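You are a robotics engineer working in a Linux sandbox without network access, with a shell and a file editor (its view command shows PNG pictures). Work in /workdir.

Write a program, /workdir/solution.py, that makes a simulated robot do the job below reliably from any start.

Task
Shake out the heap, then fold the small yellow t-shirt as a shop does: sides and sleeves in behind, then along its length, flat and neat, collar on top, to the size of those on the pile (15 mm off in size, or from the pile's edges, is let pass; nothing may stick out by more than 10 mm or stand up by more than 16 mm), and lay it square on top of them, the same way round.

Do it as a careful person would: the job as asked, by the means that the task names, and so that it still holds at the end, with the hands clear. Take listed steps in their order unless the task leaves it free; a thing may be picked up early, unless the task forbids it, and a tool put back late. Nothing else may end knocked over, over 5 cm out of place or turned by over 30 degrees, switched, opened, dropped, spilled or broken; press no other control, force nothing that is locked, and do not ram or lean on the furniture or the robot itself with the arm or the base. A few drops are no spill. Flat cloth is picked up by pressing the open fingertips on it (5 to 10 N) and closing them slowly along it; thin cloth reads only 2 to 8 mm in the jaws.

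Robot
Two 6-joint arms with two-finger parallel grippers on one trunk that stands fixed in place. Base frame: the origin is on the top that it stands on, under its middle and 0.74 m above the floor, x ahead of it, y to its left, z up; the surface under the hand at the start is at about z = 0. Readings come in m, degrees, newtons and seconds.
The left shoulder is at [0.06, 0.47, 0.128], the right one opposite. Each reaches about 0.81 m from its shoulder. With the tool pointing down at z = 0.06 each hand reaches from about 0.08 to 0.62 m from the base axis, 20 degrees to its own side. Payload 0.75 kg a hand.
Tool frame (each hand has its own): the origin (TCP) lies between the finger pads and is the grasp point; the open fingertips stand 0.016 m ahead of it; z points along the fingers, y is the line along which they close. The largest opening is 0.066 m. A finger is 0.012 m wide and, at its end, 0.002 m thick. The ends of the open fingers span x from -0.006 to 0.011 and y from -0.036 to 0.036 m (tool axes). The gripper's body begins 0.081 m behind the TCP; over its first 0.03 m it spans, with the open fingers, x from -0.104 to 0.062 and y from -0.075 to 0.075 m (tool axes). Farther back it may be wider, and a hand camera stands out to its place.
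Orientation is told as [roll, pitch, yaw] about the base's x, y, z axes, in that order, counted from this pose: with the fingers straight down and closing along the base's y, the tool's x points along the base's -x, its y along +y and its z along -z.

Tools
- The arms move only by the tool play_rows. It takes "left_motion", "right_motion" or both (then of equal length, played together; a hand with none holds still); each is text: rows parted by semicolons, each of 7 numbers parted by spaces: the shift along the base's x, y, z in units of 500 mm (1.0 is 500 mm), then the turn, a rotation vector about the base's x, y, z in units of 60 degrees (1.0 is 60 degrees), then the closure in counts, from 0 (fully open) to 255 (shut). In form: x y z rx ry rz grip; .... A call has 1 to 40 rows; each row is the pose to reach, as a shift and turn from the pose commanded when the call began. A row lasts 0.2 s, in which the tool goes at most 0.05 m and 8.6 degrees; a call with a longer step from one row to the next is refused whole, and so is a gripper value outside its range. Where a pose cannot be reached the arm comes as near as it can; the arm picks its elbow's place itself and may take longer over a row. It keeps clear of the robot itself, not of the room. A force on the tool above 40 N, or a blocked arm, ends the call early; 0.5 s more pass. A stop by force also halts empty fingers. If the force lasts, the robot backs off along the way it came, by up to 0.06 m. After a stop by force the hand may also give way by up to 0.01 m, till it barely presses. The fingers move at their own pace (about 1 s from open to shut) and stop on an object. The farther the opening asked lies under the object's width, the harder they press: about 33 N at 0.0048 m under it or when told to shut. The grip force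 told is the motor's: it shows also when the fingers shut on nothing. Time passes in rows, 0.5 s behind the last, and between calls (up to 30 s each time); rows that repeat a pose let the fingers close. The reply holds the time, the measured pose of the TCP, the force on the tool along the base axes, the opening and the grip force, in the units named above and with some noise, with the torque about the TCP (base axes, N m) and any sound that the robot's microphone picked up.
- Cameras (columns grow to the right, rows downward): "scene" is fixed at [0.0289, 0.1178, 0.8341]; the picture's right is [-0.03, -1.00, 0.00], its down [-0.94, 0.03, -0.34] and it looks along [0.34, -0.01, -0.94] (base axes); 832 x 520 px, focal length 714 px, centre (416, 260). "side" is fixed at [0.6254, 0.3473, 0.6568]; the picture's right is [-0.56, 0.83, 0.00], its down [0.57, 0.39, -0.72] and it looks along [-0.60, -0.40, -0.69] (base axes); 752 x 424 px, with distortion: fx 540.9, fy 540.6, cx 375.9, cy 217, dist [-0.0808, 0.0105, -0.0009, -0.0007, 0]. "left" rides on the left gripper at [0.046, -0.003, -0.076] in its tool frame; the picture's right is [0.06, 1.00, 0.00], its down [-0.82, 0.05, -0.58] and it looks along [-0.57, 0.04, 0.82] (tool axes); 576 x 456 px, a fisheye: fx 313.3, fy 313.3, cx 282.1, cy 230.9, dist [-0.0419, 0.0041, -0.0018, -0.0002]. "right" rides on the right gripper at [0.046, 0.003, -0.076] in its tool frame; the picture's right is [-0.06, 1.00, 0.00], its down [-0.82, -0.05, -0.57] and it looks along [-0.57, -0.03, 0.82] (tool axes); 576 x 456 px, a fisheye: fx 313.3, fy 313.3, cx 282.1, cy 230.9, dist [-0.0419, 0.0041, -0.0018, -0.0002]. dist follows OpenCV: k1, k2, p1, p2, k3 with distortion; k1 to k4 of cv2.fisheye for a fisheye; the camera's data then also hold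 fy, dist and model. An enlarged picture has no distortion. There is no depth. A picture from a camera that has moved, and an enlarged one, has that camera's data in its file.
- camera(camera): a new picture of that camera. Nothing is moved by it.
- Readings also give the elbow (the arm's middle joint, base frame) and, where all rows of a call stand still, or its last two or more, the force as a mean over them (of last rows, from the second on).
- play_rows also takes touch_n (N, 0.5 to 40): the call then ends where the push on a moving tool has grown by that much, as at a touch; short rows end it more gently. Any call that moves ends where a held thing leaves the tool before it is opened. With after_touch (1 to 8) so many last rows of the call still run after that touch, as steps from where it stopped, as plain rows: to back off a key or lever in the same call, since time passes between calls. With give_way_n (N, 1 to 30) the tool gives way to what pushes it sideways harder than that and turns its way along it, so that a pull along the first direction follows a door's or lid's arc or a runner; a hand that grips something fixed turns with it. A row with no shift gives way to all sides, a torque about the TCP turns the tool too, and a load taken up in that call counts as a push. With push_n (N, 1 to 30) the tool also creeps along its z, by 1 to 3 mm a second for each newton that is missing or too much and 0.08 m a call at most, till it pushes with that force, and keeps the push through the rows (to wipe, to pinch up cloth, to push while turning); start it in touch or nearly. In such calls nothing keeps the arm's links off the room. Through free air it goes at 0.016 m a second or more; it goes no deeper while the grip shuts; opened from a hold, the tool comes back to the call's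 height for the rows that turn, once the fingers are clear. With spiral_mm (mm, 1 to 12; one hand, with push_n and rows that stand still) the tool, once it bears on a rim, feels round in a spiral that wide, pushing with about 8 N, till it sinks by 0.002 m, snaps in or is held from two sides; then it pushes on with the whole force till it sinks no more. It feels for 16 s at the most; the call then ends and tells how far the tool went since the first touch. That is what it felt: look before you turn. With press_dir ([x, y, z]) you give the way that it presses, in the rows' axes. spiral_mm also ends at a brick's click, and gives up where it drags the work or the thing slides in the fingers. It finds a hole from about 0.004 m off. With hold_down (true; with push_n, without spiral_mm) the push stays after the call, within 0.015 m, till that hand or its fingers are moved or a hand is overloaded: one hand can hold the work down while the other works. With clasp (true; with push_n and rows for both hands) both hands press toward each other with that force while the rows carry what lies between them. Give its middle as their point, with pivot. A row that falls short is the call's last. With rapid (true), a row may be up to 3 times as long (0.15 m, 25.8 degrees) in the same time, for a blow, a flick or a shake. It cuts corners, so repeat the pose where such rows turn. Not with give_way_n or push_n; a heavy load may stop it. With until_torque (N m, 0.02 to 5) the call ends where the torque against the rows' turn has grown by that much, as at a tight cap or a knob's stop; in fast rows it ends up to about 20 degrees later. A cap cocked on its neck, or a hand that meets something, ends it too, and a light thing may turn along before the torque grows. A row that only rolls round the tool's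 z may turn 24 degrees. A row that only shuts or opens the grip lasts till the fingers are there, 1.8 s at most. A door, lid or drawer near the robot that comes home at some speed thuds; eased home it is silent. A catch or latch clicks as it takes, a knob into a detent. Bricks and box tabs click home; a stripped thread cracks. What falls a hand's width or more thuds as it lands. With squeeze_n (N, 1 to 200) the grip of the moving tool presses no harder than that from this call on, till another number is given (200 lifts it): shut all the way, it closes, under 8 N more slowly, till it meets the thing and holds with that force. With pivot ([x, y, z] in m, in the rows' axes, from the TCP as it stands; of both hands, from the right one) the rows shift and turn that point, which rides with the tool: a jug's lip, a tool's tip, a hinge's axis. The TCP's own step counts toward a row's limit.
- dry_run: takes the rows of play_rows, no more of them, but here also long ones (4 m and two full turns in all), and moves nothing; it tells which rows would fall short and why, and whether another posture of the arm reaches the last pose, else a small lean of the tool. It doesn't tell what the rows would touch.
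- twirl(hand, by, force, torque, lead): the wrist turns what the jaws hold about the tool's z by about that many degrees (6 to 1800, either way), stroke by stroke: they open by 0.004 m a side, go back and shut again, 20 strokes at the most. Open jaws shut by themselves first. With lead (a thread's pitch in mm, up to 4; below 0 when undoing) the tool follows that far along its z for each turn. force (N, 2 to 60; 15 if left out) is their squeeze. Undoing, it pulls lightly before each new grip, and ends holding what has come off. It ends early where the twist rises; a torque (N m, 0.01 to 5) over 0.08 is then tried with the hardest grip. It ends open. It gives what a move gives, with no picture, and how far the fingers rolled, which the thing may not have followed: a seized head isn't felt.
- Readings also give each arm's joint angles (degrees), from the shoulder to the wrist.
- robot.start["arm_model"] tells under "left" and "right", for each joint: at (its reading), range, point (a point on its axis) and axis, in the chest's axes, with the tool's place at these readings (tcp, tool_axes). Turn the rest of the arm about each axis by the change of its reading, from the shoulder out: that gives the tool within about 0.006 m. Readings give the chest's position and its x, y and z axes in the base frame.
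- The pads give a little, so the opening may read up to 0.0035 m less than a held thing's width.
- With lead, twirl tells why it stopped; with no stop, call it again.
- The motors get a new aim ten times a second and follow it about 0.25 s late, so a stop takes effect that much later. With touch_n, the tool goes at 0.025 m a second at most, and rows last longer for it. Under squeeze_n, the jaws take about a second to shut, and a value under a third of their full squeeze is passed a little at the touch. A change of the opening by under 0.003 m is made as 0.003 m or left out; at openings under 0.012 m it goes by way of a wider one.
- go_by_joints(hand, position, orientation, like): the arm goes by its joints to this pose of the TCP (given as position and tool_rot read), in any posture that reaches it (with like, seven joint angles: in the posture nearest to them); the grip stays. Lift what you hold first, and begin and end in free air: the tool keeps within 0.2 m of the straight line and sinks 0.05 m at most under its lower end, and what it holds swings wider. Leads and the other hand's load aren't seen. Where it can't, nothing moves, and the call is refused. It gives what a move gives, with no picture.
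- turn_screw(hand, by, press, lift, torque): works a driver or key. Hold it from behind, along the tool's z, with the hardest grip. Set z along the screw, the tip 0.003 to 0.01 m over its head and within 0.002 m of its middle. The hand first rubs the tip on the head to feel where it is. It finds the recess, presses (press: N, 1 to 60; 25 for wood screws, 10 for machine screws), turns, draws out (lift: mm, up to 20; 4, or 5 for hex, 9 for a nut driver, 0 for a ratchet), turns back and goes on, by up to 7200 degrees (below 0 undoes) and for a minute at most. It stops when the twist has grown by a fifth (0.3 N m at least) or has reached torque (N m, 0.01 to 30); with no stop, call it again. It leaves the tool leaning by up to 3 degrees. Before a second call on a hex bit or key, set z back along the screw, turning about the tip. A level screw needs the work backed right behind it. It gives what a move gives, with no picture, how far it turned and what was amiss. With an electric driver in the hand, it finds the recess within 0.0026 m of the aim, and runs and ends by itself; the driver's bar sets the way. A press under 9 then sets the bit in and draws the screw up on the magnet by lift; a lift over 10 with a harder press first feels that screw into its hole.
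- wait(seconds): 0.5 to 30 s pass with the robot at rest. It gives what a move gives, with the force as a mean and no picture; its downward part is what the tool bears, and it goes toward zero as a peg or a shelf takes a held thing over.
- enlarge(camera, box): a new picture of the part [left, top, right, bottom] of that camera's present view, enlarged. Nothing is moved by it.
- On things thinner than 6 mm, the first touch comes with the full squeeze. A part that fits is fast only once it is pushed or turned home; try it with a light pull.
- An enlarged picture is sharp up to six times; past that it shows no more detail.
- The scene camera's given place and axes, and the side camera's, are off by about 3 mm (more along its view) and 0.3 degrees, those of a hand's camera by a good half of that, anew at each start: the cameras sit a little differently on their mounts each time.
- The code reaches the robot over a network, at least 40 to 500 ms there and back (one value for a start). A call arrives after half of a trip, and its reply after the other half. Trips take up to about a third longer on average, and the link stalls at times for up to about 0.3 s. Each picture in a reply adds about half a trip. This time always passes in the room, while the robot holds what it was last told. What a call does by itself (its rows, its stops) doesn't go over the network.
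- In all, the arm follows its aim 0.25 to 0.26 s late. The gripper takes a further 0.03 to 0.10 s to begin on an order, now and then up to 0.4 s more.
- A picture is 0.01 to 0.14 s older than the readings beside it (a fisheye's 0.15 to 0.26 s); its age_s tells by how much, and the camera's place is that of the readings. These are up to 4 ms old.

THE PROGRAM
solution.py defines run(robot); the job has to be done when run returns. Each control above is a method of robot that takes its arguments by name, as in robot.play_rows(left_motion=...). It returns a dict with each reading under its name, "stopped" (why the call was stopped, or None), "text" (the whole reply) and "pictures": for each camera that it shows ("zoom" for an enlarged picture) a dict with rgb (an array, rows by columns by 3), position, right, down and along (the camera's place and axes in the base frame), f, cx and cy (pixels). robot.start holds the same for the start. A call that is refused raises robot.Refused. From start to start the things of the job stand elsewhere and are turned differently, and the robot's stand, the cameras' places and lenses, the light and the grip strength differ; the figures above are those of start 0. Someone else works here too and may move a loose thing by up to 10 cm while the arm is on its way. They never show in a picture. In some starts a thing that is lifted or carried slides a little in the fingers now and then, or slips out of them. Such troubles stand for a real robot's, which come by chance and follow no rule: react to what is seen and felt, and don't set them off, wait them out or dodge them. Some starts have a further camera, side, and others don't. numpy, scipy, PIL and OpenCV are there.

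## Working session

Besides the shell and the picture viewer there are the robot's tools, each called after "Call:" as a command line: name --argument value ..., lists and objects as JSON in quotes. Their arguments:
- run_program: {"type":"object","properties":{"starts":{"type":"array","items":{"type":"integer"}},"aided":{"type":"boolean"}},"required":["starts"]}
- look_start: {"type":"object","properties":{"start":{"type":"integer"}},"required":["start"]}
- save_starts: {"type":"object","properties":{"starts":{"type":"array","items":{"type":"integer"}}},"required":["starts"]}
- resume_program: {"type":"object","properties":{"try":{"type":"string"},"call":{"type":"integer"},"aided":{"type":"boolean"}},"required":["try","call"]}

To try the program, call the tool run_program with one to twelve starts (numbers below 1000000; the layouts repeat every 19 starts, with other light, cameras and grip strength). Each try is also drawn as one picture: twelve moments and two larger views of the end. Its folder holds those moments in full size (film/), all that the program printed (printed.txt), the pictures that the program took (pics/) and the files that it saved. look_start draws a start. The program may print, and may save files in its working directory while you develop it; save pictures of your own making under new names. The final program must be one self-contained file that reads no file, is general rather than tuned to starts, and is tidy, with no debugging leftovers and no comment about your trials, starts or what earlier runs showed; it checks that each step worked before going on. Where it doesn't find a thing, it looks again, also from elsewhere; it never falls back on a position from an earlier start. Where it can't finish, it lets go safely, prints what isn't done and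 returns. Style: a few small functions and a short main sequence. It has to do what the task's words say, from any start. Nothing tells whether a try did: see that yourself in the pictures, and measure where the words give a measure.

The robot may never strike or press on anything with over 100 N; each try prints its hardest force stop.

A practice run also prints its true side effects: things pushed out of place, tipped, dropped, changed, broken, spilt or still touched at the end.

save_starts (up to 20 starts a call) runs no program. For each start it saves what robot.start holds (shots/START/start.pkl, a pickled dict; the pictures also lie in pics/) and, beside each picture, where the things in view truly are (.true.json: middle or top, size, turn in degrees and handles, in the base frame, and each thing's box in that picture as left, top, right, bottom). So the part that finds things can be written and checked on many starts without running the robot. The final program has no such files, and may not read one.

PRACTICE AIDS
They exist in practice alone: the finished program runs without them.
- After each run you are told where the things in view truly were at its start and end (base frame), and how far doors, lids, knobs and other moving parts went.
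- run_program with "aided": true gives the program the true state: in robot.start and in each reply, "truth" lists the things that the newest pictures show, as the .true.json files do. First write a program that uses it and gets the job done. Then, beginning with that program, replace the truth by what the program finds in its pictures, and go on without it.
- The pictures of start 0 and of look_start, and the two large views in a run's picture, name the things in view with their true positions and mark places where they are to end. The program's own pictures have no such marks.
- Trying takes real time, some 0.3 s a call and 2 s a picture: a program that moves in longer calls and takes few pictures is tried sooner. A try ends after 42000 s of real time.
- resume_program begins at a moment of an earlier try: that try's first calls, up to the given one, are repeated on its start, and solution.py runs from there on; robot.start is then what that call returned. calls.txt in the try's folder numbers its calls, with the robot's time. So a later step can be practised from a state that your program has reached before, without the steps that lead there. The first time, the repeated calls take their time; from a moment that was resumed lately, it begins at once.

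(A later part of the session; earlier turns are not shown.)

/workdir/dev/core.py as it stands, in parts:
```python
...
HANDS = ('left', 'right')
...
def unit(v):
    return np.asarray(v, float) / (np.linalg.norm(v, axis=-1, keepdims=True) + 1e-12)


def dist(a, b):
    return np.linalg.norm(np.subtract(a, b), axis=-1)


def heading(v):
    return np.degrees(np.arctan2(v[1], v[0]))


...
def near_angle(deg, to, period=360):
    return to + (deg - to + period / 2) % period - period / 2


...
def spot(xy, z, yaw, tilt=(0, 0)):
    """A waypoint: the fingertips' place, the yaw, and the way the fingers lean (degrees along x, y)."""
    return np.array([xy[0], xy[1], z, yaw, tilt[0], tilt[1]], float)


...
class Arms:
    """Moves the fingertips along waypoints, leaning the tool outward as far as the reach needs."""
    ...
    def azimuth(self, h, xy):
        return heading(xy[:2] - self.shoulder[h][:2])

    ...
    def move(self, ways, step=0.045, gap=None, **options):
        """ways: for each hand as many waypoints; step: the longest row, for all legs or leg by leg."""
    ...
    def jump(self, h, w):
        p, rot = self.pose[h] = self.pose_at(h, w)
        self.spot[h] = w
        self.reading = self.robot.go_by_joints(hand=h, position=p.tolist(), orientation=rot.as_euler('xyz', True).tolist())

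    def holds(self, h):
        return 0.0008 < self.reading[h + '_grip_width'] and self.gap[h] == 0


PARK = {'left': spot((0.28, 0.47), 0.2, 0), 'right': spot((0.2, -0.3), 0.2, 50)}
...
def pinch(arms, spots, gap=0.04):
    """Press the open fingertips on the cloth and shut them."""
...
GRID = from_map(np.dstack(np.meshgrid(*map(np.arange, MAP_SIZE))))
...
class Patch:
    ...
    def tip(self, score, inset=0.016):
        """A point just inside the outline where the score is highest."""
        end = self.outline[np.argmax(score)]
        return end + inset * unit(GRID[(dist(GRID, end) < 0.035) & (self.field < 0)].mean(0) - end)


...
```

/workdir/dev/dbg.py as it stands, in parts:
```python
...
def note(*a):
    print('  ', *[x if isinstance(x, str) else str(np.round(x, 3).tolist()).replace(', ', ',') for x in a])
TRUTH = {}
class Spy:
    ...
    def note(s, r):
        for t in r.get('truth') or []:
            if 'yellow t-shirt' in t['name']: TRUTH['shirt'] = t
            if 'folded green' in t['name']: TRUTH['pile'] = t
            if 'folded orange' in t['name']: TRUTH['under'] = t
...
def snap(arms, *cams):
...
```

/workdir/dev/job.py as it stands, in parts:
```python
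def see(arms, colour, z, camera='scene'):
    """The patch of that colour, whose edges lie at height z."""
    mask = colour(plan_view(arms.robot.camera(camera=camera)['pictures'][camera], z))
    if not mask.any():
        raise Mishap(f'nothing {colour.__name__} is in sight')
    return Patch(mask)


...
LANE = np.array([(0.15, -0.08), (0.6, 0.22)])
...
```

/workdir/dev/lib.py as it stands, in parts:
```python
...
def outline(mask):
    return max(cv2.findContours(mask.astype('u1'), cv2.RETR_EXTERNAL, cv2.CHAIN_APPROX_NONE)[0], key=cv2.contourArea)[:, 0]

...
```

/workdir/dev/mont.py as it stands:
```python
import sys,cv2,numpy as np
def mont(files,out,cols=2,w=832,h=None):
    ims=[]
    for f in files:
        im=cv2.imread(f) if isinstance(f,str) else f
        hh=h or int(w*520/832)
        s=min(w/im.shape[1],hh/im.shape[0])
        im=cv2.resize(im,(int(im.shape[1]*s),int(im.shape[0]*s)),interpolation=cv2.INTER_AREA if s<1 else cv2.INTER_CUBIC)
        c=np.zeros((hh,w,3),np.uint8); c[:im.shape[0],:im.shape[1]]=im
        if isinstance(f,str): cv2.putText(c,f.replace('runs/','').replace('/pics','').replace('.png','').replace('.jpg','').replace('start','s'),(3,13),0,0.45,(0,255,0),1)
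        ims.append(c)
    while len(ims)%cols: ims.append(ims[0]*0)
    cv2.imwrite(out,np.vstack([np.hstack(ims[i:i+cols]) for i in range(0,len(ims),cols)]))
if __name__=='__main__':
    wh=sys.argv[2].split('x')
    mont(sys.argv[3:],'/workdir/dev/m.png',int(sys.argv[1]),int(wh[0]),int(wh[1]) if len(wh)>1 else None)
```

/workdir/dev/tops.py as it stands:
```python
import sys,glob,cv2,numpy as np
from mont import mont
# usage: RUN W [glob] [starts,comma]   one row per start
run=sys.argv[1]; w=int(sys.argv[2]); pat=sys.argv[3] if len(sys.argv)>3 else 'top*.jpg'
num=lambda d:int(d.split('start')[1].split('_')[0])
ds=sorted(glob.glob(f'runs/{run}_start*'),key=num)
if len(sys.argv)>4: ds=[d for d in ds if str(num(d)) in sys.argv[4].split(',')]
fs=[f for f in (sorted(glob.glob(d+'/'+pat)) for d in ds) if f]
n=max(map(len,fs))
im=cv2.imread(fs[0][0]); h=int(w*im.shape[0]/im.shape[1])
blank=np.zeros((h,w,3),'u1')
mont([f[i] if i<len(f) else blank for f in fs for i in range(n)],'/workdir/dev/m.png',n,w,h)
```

View /workdir/dev/m1.png

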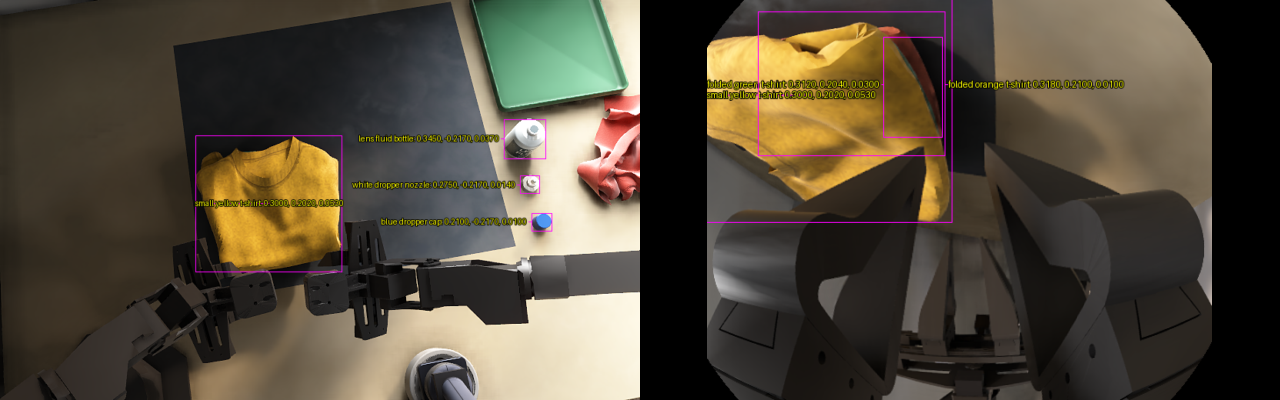

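View /workdir/dev/m.png

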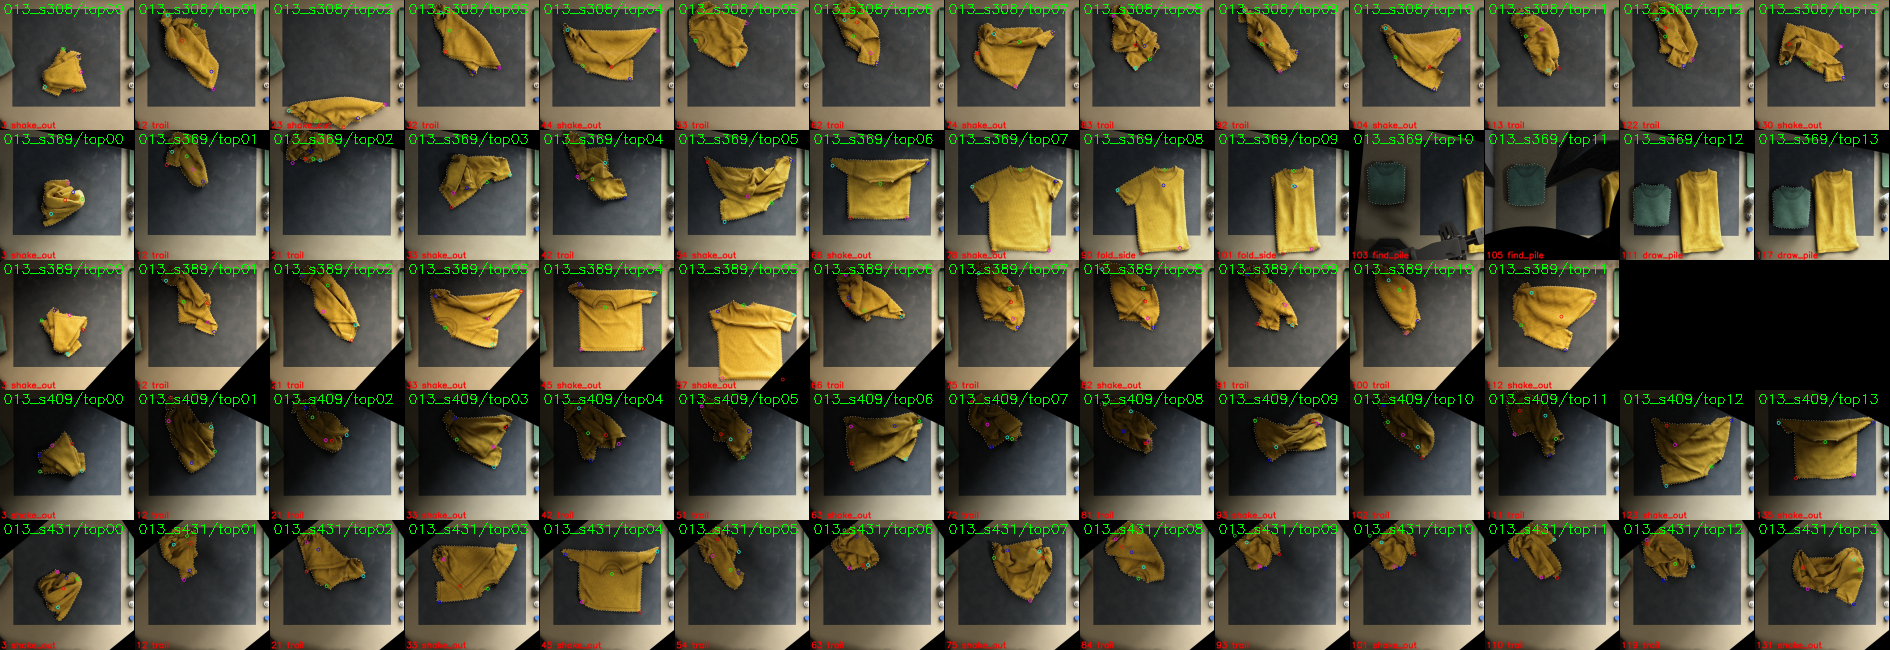

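```bash
cd /workdir
cat > dev/v2.py <<'E'

def run(robot):
    robot = Spy(robot)
    arms = robot.arms = Arms(robot)
    for h in HANDS:
        arms.jump(h, PARK[h])
    shirt = see(arms, yellow, 0.004)
    xy = shirt.tip(dist(shirt.outline, shirt.outline.mean(0)), 0.013)
    h = 'left'
    inward = GRID[(dist(GRID, xy) < 0.04) & (shirt.field < 0)].mean(0) - xy
    pinch(arms, {h: spot(xy, 0, near_angle(heading(inward) + 90, arms.azimuth(h, xy), 180))})
    high, dip = spot((0.27, 0.03), 0.58, -60), spot((0.27, 0.03), 0.48, -60)
    arms.move({h: [spot((xy + shirt.middle) / 2, 0.25, -60), high]})
    arms.move({h: [dip, high, dip, high, high]}, 0.14, rapid=True)
    at = lambda s, z: spot(LANE[0] + s * (LANE[1] - LANE[0]), z, -60)
    for name, way, step in [('A', [at(1, 0.02)], 0.045), ('B', [at(0.9, 0.06), at(1, 0.02)], [0.028, 0.014]), ('D', [at(1, 0.02)], 0.018),
                            ('E', [at(0.75, 0.08), at(1, 0.02)], [0.035, 0.018])]:
        arms.move({h: [high, at(0, 0.5)] + [at(0, 0.48)] * 3}, 0.04)
        snap(arms, 'side'); note('hang', TRUTH['shirt']['own_corners'])
        arms.move({h: way}, step)
        rope = see(arms, yellow, 0.004)
        note('ROPE', name, dist(rope.outline, LANE[1]).max(), ((rope.outline - LANE[1]) @ unit(LANE[1] - LANE[0])).max())
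E
cat dev/core.py dev/job.py dev/dbg.py dev/v2.py > solution.py
```

```text
(no output)
```

Call:
run_program --starts '[431,409,369]' --aided true

```text
start 431: the program ran to its end; ended at 73 s after 24 calls; force stops 0; side effects: prop tee is still touched; picture: runs/014_start431/film.png
truly, at the start (base frame, m): small yellow t-shirt middle [0.325, 0.111, 0.025], its own corners (two of the hem, then the upper outer ends) [[0.354, 0.097, 0.001], [0.43, 0.124, 0.002], [0.402, 0.083, 0.005], [0.266, 0.122, 0.008]], the middle of its top edge [0.397, 0.03, 0.002], 25% lying open; lens fluid bottle middle [0.345, -0.217, 0.037], turned -90.0 degrees; white dropper nozzle middle [0.275, -0.217, 0.014], turned 90.0 degrees; blue dropper cap middle [0.21, -0.217, 0.01], turned 90.0 degrees; folded green t-shirt middle [0.416, 0.441, 0.03], turned -122.0 degrees; folded orange t-shirt middle [0.417, 0.446, 0.01], turned -124.0 degrees; green tray middle [0.515, -0.31, 0.011], turned -90.0 degrees; red cloth middle [0.301, -0.399, 0.017], its own corners [[0.217, -0.335, 0.01], [0.269, -0.381, 0.001], [0.283, -0.527, 0.001], [0.404, -0.385, 0.001]], 29% lying open
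truly, at the end (base frame, m): small yellow t-shirt middle [0.461, 0.113, 0.018], its own corners (two of the hem, then the upper outer ends) [[0.404, 0.154, 0.02], [0.363, 0.115, 0.002], [0.318, 0.038, 0.001], [0.541, 0.228, 0.013]], the middle of its top edge [0.47, 0.067, 0.019], 31% lying open; blue dropper cap middle [0.21, -0.217, 0.01], turned 90.0 degrees; white dropper nozzle middle [0.275, -0.217, 0.014], turned 90.0 degrees; red cloth middle [0.301, -0.399, 0.017], its own corners [[0.217, -0.335, 0.01], [0.269, -0.381, 0.001], [0.283, -0.527, 0.001], [0.404, -0.385, 0.001]], 29% lying open; lens fluid bottle middle [0.345, -0.217, 0.037], turned -90.0 degrees; folded orange t-shirt middle [0.417, 0.446, 0.01], turned -124.0 degrees; folded green t-shirt middle [0.416, 0.441, 0.03], turned -122.0 degrees; green tray middle [0.515, -0.31, 0.011], turned -90.0 degrees; nylon glide ring middle [0.12, -0.645, 0.006], turned 90.0 degrees

start 409: the program ran to its end; ended at 62 s after 24 calls; force stops 0; side effects: prop tee is still touched; picture: runs/014_start409/film.png
truly, at the start (base frame, m): small yellow t-shirt middle [0.345, 0.106, 0.023], its own corners (two of the hem, then the upper outer ends) [[0.421, 0.056, 0.002], [0.414, 0.148, 0.015], [0.369, 0.206, 0.01], [0.296, 0.01, 0.001]], the middle of its top edge [0.294, 0.205, 0.013], 24% lying open; lens fluid bottle middle [0.345, -0.217, 0.037], turned -90.0 degrees; white dropper nozzle middle [0.275, -0.217, 0.014], turned 90.0 degrees; blue dropper cap middle [0.21, -0.217, 0.01], turned 90.0 degrees; folded green t-shirt middle [0.396, 0.43, 0.03], turned -60.0 degrees; folded orange t-shirt middle [0.397, 0.437, 0.01], turned -62.0 degrees; green tray middle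 [0.515, -0.31, 0.011], turned -90.0 degrees; red cloth middle [0.301, -0.399, 0.017], its own corners [[0.217, -0.335, 0.01], [0.269, -0.381, 0.001], [0.283, -0.527, 0.001], [0.404, -0.385, 0.001]], 29% lying open
truly, at the end (base frame, m): small yellow t-shirt middle [0.397, 0.095, 0.014], its own corners (two of the hem, then the upper outer ends) [[0.543, 0.223, 0.001], [0.487, 0.184, 0.001], [0.255, 0.073, 0.001], [0.408, 0.03, 0.001]], the middle of its top edge [0.337, 0.056, 0.002], 49% lying open; blue dropper cap middle [0.21, -0.217, 0.01], turned 90.0 degrees; white dropper nozzle middle [0.275, -0.217, 0.014], turned 90.0 degrees; red cloth middle [0.301, -0.399, 0.017], its own corners [[0.217, -0.335, 0.01], [0.269, -0.381, 0.001], [0.283, -0.527, 0.001], [0.404, -0.385, 0.001]], 29% lying open; lens fluid bottle middle [0.345, -0.217, 0.037], turned -90.0 degrees; folded green t-shirt middle [0.396, 0.43, 0.03], turned -60.0 degrees; folded orange t-shirt middle [0.397, 0.437, 0.01], turned -62.0 degrees; green tray middle [0.515, -0.31, 0.011], turned -90.0 degrees

start 369: the program ran to its end; ended at 72 s after 24 calls; force stops 0; side effects: prop tee is still touched; picture: runs/014_start369/film.png
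truly, at the start (base frame, m): small yellow t-shirt middle [0.329, 0.115, 0.025], its own corners (two of the hem, then the upper outer ends) [[0.347, 0.089, 0.001], [0.426, 0.074, 0.002], [0.382, 0.052, 0.005], [0.283, 0.154, 0.008]], the middle of its top edge [0.352, 0.009, 0.002], 25% lying open; lens fluid bottle middle [0.345, -0.217, 0.037], turned -90.0 degrees; white dropper nozzle middle [0.275, -0.217, 0.014], turned 90.0 degrees; blue dropper cap middle [0.21, -0.217, 0.01], turned 90.0 degrees; folded green t-shirt middle [0.417, 0.48, 0.03], turned -89.0 degrees; folded orange t-shirt middle [0.423, 0.485, 0.01], turned -92.0 degrees
truly, at the end (base frame, m): small yellow t-shirt middle [0.45, 0.129, 0.015], its own corners (two of the hem, then the upper outer ends) [[0.462, 0.135, 0.003], [0.352, 0.038, 0.002], [0.287, 0.017, 0.003], [0.59, 0.242, 0.012]], the middle of its top edge [0.464, 0.08, 0.046], 39% lying open; blue dropper cap middle [0.21, -0.217, 0.01], turned 90.0 degrees; white dropper nozzle middle [0.275, -0.217, 0.014], turned 90.0 degrees; lens fluid bottle middle [0.345, -0.217, 0.037], turned -90.0 degrees; red cloth middle [0.301, -0.399, 0.017], its own corners [[0.217, -0.335, 0.01], [0.269, -0.381, 0.001], [0.283, -0.527, 0.001], [0.404, -0.385, 0.001]], 29% lying open; folded green t-shirt middle [0.417, 0.48, 0.03], turned -89.0 degrees; folded orange t-shirt middle [0.423, 0.485, 0.01], turned -92.0 degrees; green tray middle [0.515, -0.31, 0.011], turned -90.0 degrees
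```

```bash
cd /workdir; for d in runs/014_*; do echo $d; grep -E "ROPE|hang" $d/log.txt; done; grep "^#" runs/014_start431/log.txt | tail -9| cut -c1-100; python3 dev/tops.py 014 210 '[st][no]*.jpg'
```

```text
runs/014_start369
   hang [[0.134,-0.032,0.254],[0.216,-0.101,0.094],[0.162,-0.123,0.082],[0.149,-0.075,0.445]]
   ROPE A 0.384 0.013
   hang [[0.128,-0.042,0.25],[0.215,-0.089,0.095],[0.168,-0.108,0.077],[0.152,-0.07,0.442]]
   ROPE B 0.378 0.011
   hang [[0.148,-0.039,0.252],[0.202,-0.084,0.099],[0.167,-0.106,0.084],[0.153,-0.067,0.445]]
   ROPE D 0.38 0.009
   hang [[0.139,-0.053,0.249],[0.186,-0.081,0.096],[0.162,-0.109,0.078],[0.153,-0.069,0.442]]
   ROPE E 0.376 0.01
runs/014_start409
   hang [[0.165,-0.08,0.434],[0.207,-0.094,0.289],[0.091,-0.032,0.072],[0.207,-0.137,0.16]]
   ROPE A 0.41 0.007
   hang [[0.16,-0.083,0.435],[0.197,-0.099,0.288],[0.093,-0.058,0.072],[0.2,-0.114,0.159]]
   ROPE B 0.407 0.001
   hang [[0.161,-0.082,0.434],[0.198,-0.094,0.287],[0.101,-0.058,0.071],[0.201,-0.112,0.159]]
   ROPE D 0.405 0.003
   hang [[0.16,-0.085,0.434],[0.199,-0.1,0.287],[0.1,-0.063,0.071],[0.207,-0.091,0.159]]
   ROPE E 0.405 0.001
runs/014_start431
   hang [[0.098,-0.125,0.253],[0.157,-0.018,0.094],[0.188,-0.057,0.079],[0.129,-0.052,0.432]]
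   ROPE A 0.349 -0.002
   hang [[0.107,-0.133,0.254],[0.144,-0.028,0.099],[0.164,-0.088,0.084],[0.148,-0.045,0.431]]
   ROPE B 0.373 -0.007
   hang [[0.104,-0.132,0.257],[0.158,-0.037,0.097],[0.154,-0.1,0.087],[0.141,-0.044,0.435]]
   ROPE D 0.364 -0.005
   hang [[0.089,-0.068,0.251],[0.187,-0.052,0.095],[0.149,-0.106,0.085],[0.137,-0.048,0.431]]
   ROPE E 0.346 -0.008
#7 18.9s/92  | l [270,30,580] e[5,-9,-19] F[0,0,-4] w1.8
#8 21.6s/113  | l [150,-80,480] e[0,-3,-12] F[-1,5,-5] w1.8
#11 27.6s/160  | l [600,220,20] e[-5,3,-10] F[-8,4,2] w1.8
#13 34.4s/221  | l [150,-80,480] e[2,-3,-11] F[-2,10,-10] w1.6
#15 41.9s/279  | l [600,220,20] e[-3,0,-8] F[0,0,2] w1.8
#17 48.8s/338  | l [150,-80,480] e[0,-3,-10] F[0,0,1] w1.6
#19 58.6s/419  | l [600,220,20] e[-7,1,-11] F[-13,6,0] w1.8
#21 65.6s/492  | l [150,-80,480] e[1,-3,-12] F[-1,10,-10] w1.6
#23 72.5s/558  | l [600,220,20] e[-6,2,-10] F[-13,6,0] w1.8
```

View /workdir/dev/m.png

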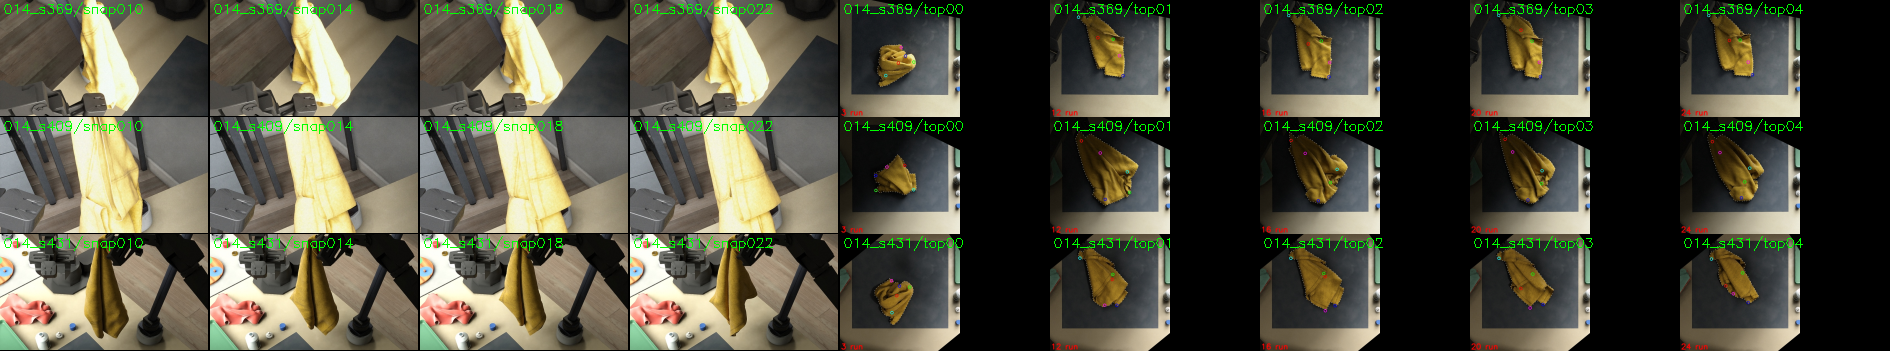

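```bash
cd /workdir && grep -vE "park|jump" runs/013_start369/log.txt | tail -42 | cut -c1-165 | grep -vE "top[0-9]"; python3 -c "
import cv2,numpy as np
a=cv2.imread('runs/013_start369/film.png'); cv2.imwrite('dev/m1.png',a[600:,:640])"; python3 dev/mont.py 5 380x300 runs/013_start369/top0[789].jpg $(ls runs/013_start369/snap*.jpg | tail -4) dev/m1.png runs/013_start409/top14.jpg runs/013_start228/snap074.jpg
```

```text
#86 231.5s/2951 fold_side | l [132,-111,16] e[2,5,-4] F[0,8,0] w22.1 | r [482,-111,16] e[-8,10,-16] F[8,10,1] w20.7
   truth [[0.1,0.109,0.004],[0.126,-0.073,0.002],[0.415,0.004,0.001],[0.392,0.217,0.008]] neck [0.486,-0.001,0.002] open 0.76 top 0.019
   edge [0.515,0.007,3.484]
#91 243.1s/2983 fold_side/pinch | l [453,89,3] e[0,-2,2] F[2,-3,12] w33.8 | r [127,70,3] e[1,-3,-3] F[0,2,5] w33.6
#92 249.2s/3075 fold_sides/fold_side/pinch | l [453,89,3] e[-1,-3,2] F[3,-3,8] w4.1 | r [127,70,3] e[1,-1,-4] F[0,-2,8] w4.1
#93 252.2s/3108 fold_side | l [471,-60,172] e[-5,-2,-26] F[3,-6,0] w3.9 | r [128,-81,172] e[1,-1,-16] F[2,8,0] w3.9
#95 256.1s/3145 fold_side | l [463,75,8] e[-7,-9,0] F[6,-7,7] w3.9 | r [119,54,8] e[4,-3,-5] F[0,-14,8] w3.9
#96 257.2s/3157 fold_sides/fold_side/let_go | l [463,75,8] e[-7,-9,2] F[7,-8,9] w21.2 | r [119,54,8] e[3,-2,-6] F[1,2,10] w20.9
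#97 258.6s/3171 fold_side | l [461,110,16] e[-5,-7,-7] F[7,-7,2] w21.4 | r [117,89,16] e[3,-5,-15] F[2,13,6] w22.3
   truth [[0.1,0.077,0.002],[0.121,-0.057,0.002],[0.41,0.021,0.001],[0.412,0.03,0.013]] neck [0.481,0.025,0.002] open 0.58 top 0.028
   strip [0.302,0.018,5.08] [0.392,0.199]
#102 269.1s/3189 finish/find_pile | l [130,170,200] e[-3,5,-8] F[-1,6,-1] w66.0
   truepile [0.417,0.48,1.0] under [0.006,0.005]
   pile scene [0.427,0.481,0.46] [1.0,1.0,1.0] 0.031
#104 272.7s/3191 finish/find_pile | l [323,480,270] e[0,3,-3] F[-5,0,-4] w66.0
   truepile [0.417,0.48,1.0] under [0.006,0.005]
   pile left [0.419,0.457,1.307] [1.0,1.0,1.0] 0.031
#106 276.3s/3194 finish/draw_pile | l [419,457,44] e[0,1,-2] F[2,0,3] w66.0
#107 277.9s/3196 finish/draw_pile | l [419,457,44] e[0,1,-7] F[2,0,6] w66.0
#108 281.7s/3201 finish/draw_pile | l [312,213,44] e[6,8,-8] F[-3,8,11] w65.1
   truepile [0.318,0.244,-1.0] under [0.006,0.006]
   drawn [0.327,0.242,-1.544] [1.0,1.0,1.0]
#112 288.7s/3207 finish/draw_pile | l [327,242,44] e[-1,-2,-1] F[0,-1,4] w66.0
#113 290.3s/3209 finish/draw_pile | l [327,242,44] e[-1,-3,-5] F[1,-1,5] w66.0
#114 291.7s/3211 finish/draw_pile | l [312,213,44] e[3,5,-7] F[-3,7,9] w65.3
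   truepile [0.309,0.222,-1.0] under [0.006,0.006]
   drawn [0.317,0.22,-1.174] [1.0,1.0,1.0]
   truth [[0.1,0.077,0.002],[0.121,-0.057,0.002],[0.41,0.021,0.001],[0.412,0.03,0.013]] neck [0.481,0.025,0.002] open 0.58 top 0.028
#119 300.6s/3226 fold_onto/pinch | l [300,71,3] e[2,-3,10] F[0,2,18] w40.0 | r [309,-33,3] e[0,0,2] F[-1,-2,10] w40.0
#120 306.8s/3318 finish/fold_onto/pinch | l [300,71,3] e[-3,-2,10] F[0,-5,10] w4.1 | r [309,-33,3] e[-2,2,2] F[-5,-3,9] w4.4
#121 310.8s/3356 fold_onto | l [423,273,276] e[-3,5,-1] F[-8,1,-4] w3.7 | r [421,163,276] e[-1,-2,-13] F[-2,-2,0] w4.1
#123 315.7s/3408 fold_onto | l [231,277,56] e[-2,5,4] F[6,-3,1] w3.7 | r [229,167,56] e[13,-4,-12] F[4,10,6] w4.6
#125 318.3s/3448 finish/fold_onto/let_go | l [231,277,56] e[-2,5,4] F[4,-3,-1] w21.6 | r [229,167,56] e[14,-3,-11] F[1,3,0] w22.3
#126 319.9s/3468 fold_onto | l [194,277,66] e[0,4,4] F[5,-4,-1] w21.6 | r [192,167,66] e[3,-3,-25] F[2,13,-2] w22.3
   MISHAP stopped in row 2 (left hand): the arm was blocked (upper arm on something outside); the commanded pose is now the measured one[ WARN:0@0.033] global loadsave.cpp:275 findDecoder imread_('runs/013_start409/top14.jpg'): can't open/read file: check file path/integrity
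Traceback (most recent call last):
  File "/workdir/dev/mont.py", line 16, in <module>
    mont(sys.argv[3:],'/workdir/dev/m.png',int(sys.argv[1]),int(wh[0]),int(wh[1]) if len(wh)>1 else None)
    ~~~~^^^^^^^^^^^^^^^^^^^^^^^^^^^^^^^^^^^^^^^^^^^^^^^^^^^^^^^^^^^^^^^^^^^^^^^^^^^^^^^^^^^^^^^^^^^^^^^^^
  File "/workdir/dev/mont.py", line 7, in mont
    s=min(w/im.shape[1],hh/im.shape[0])
            ^^^^^^^^
AttributeError: 'NoneType' object has no attribute 'shape'
```

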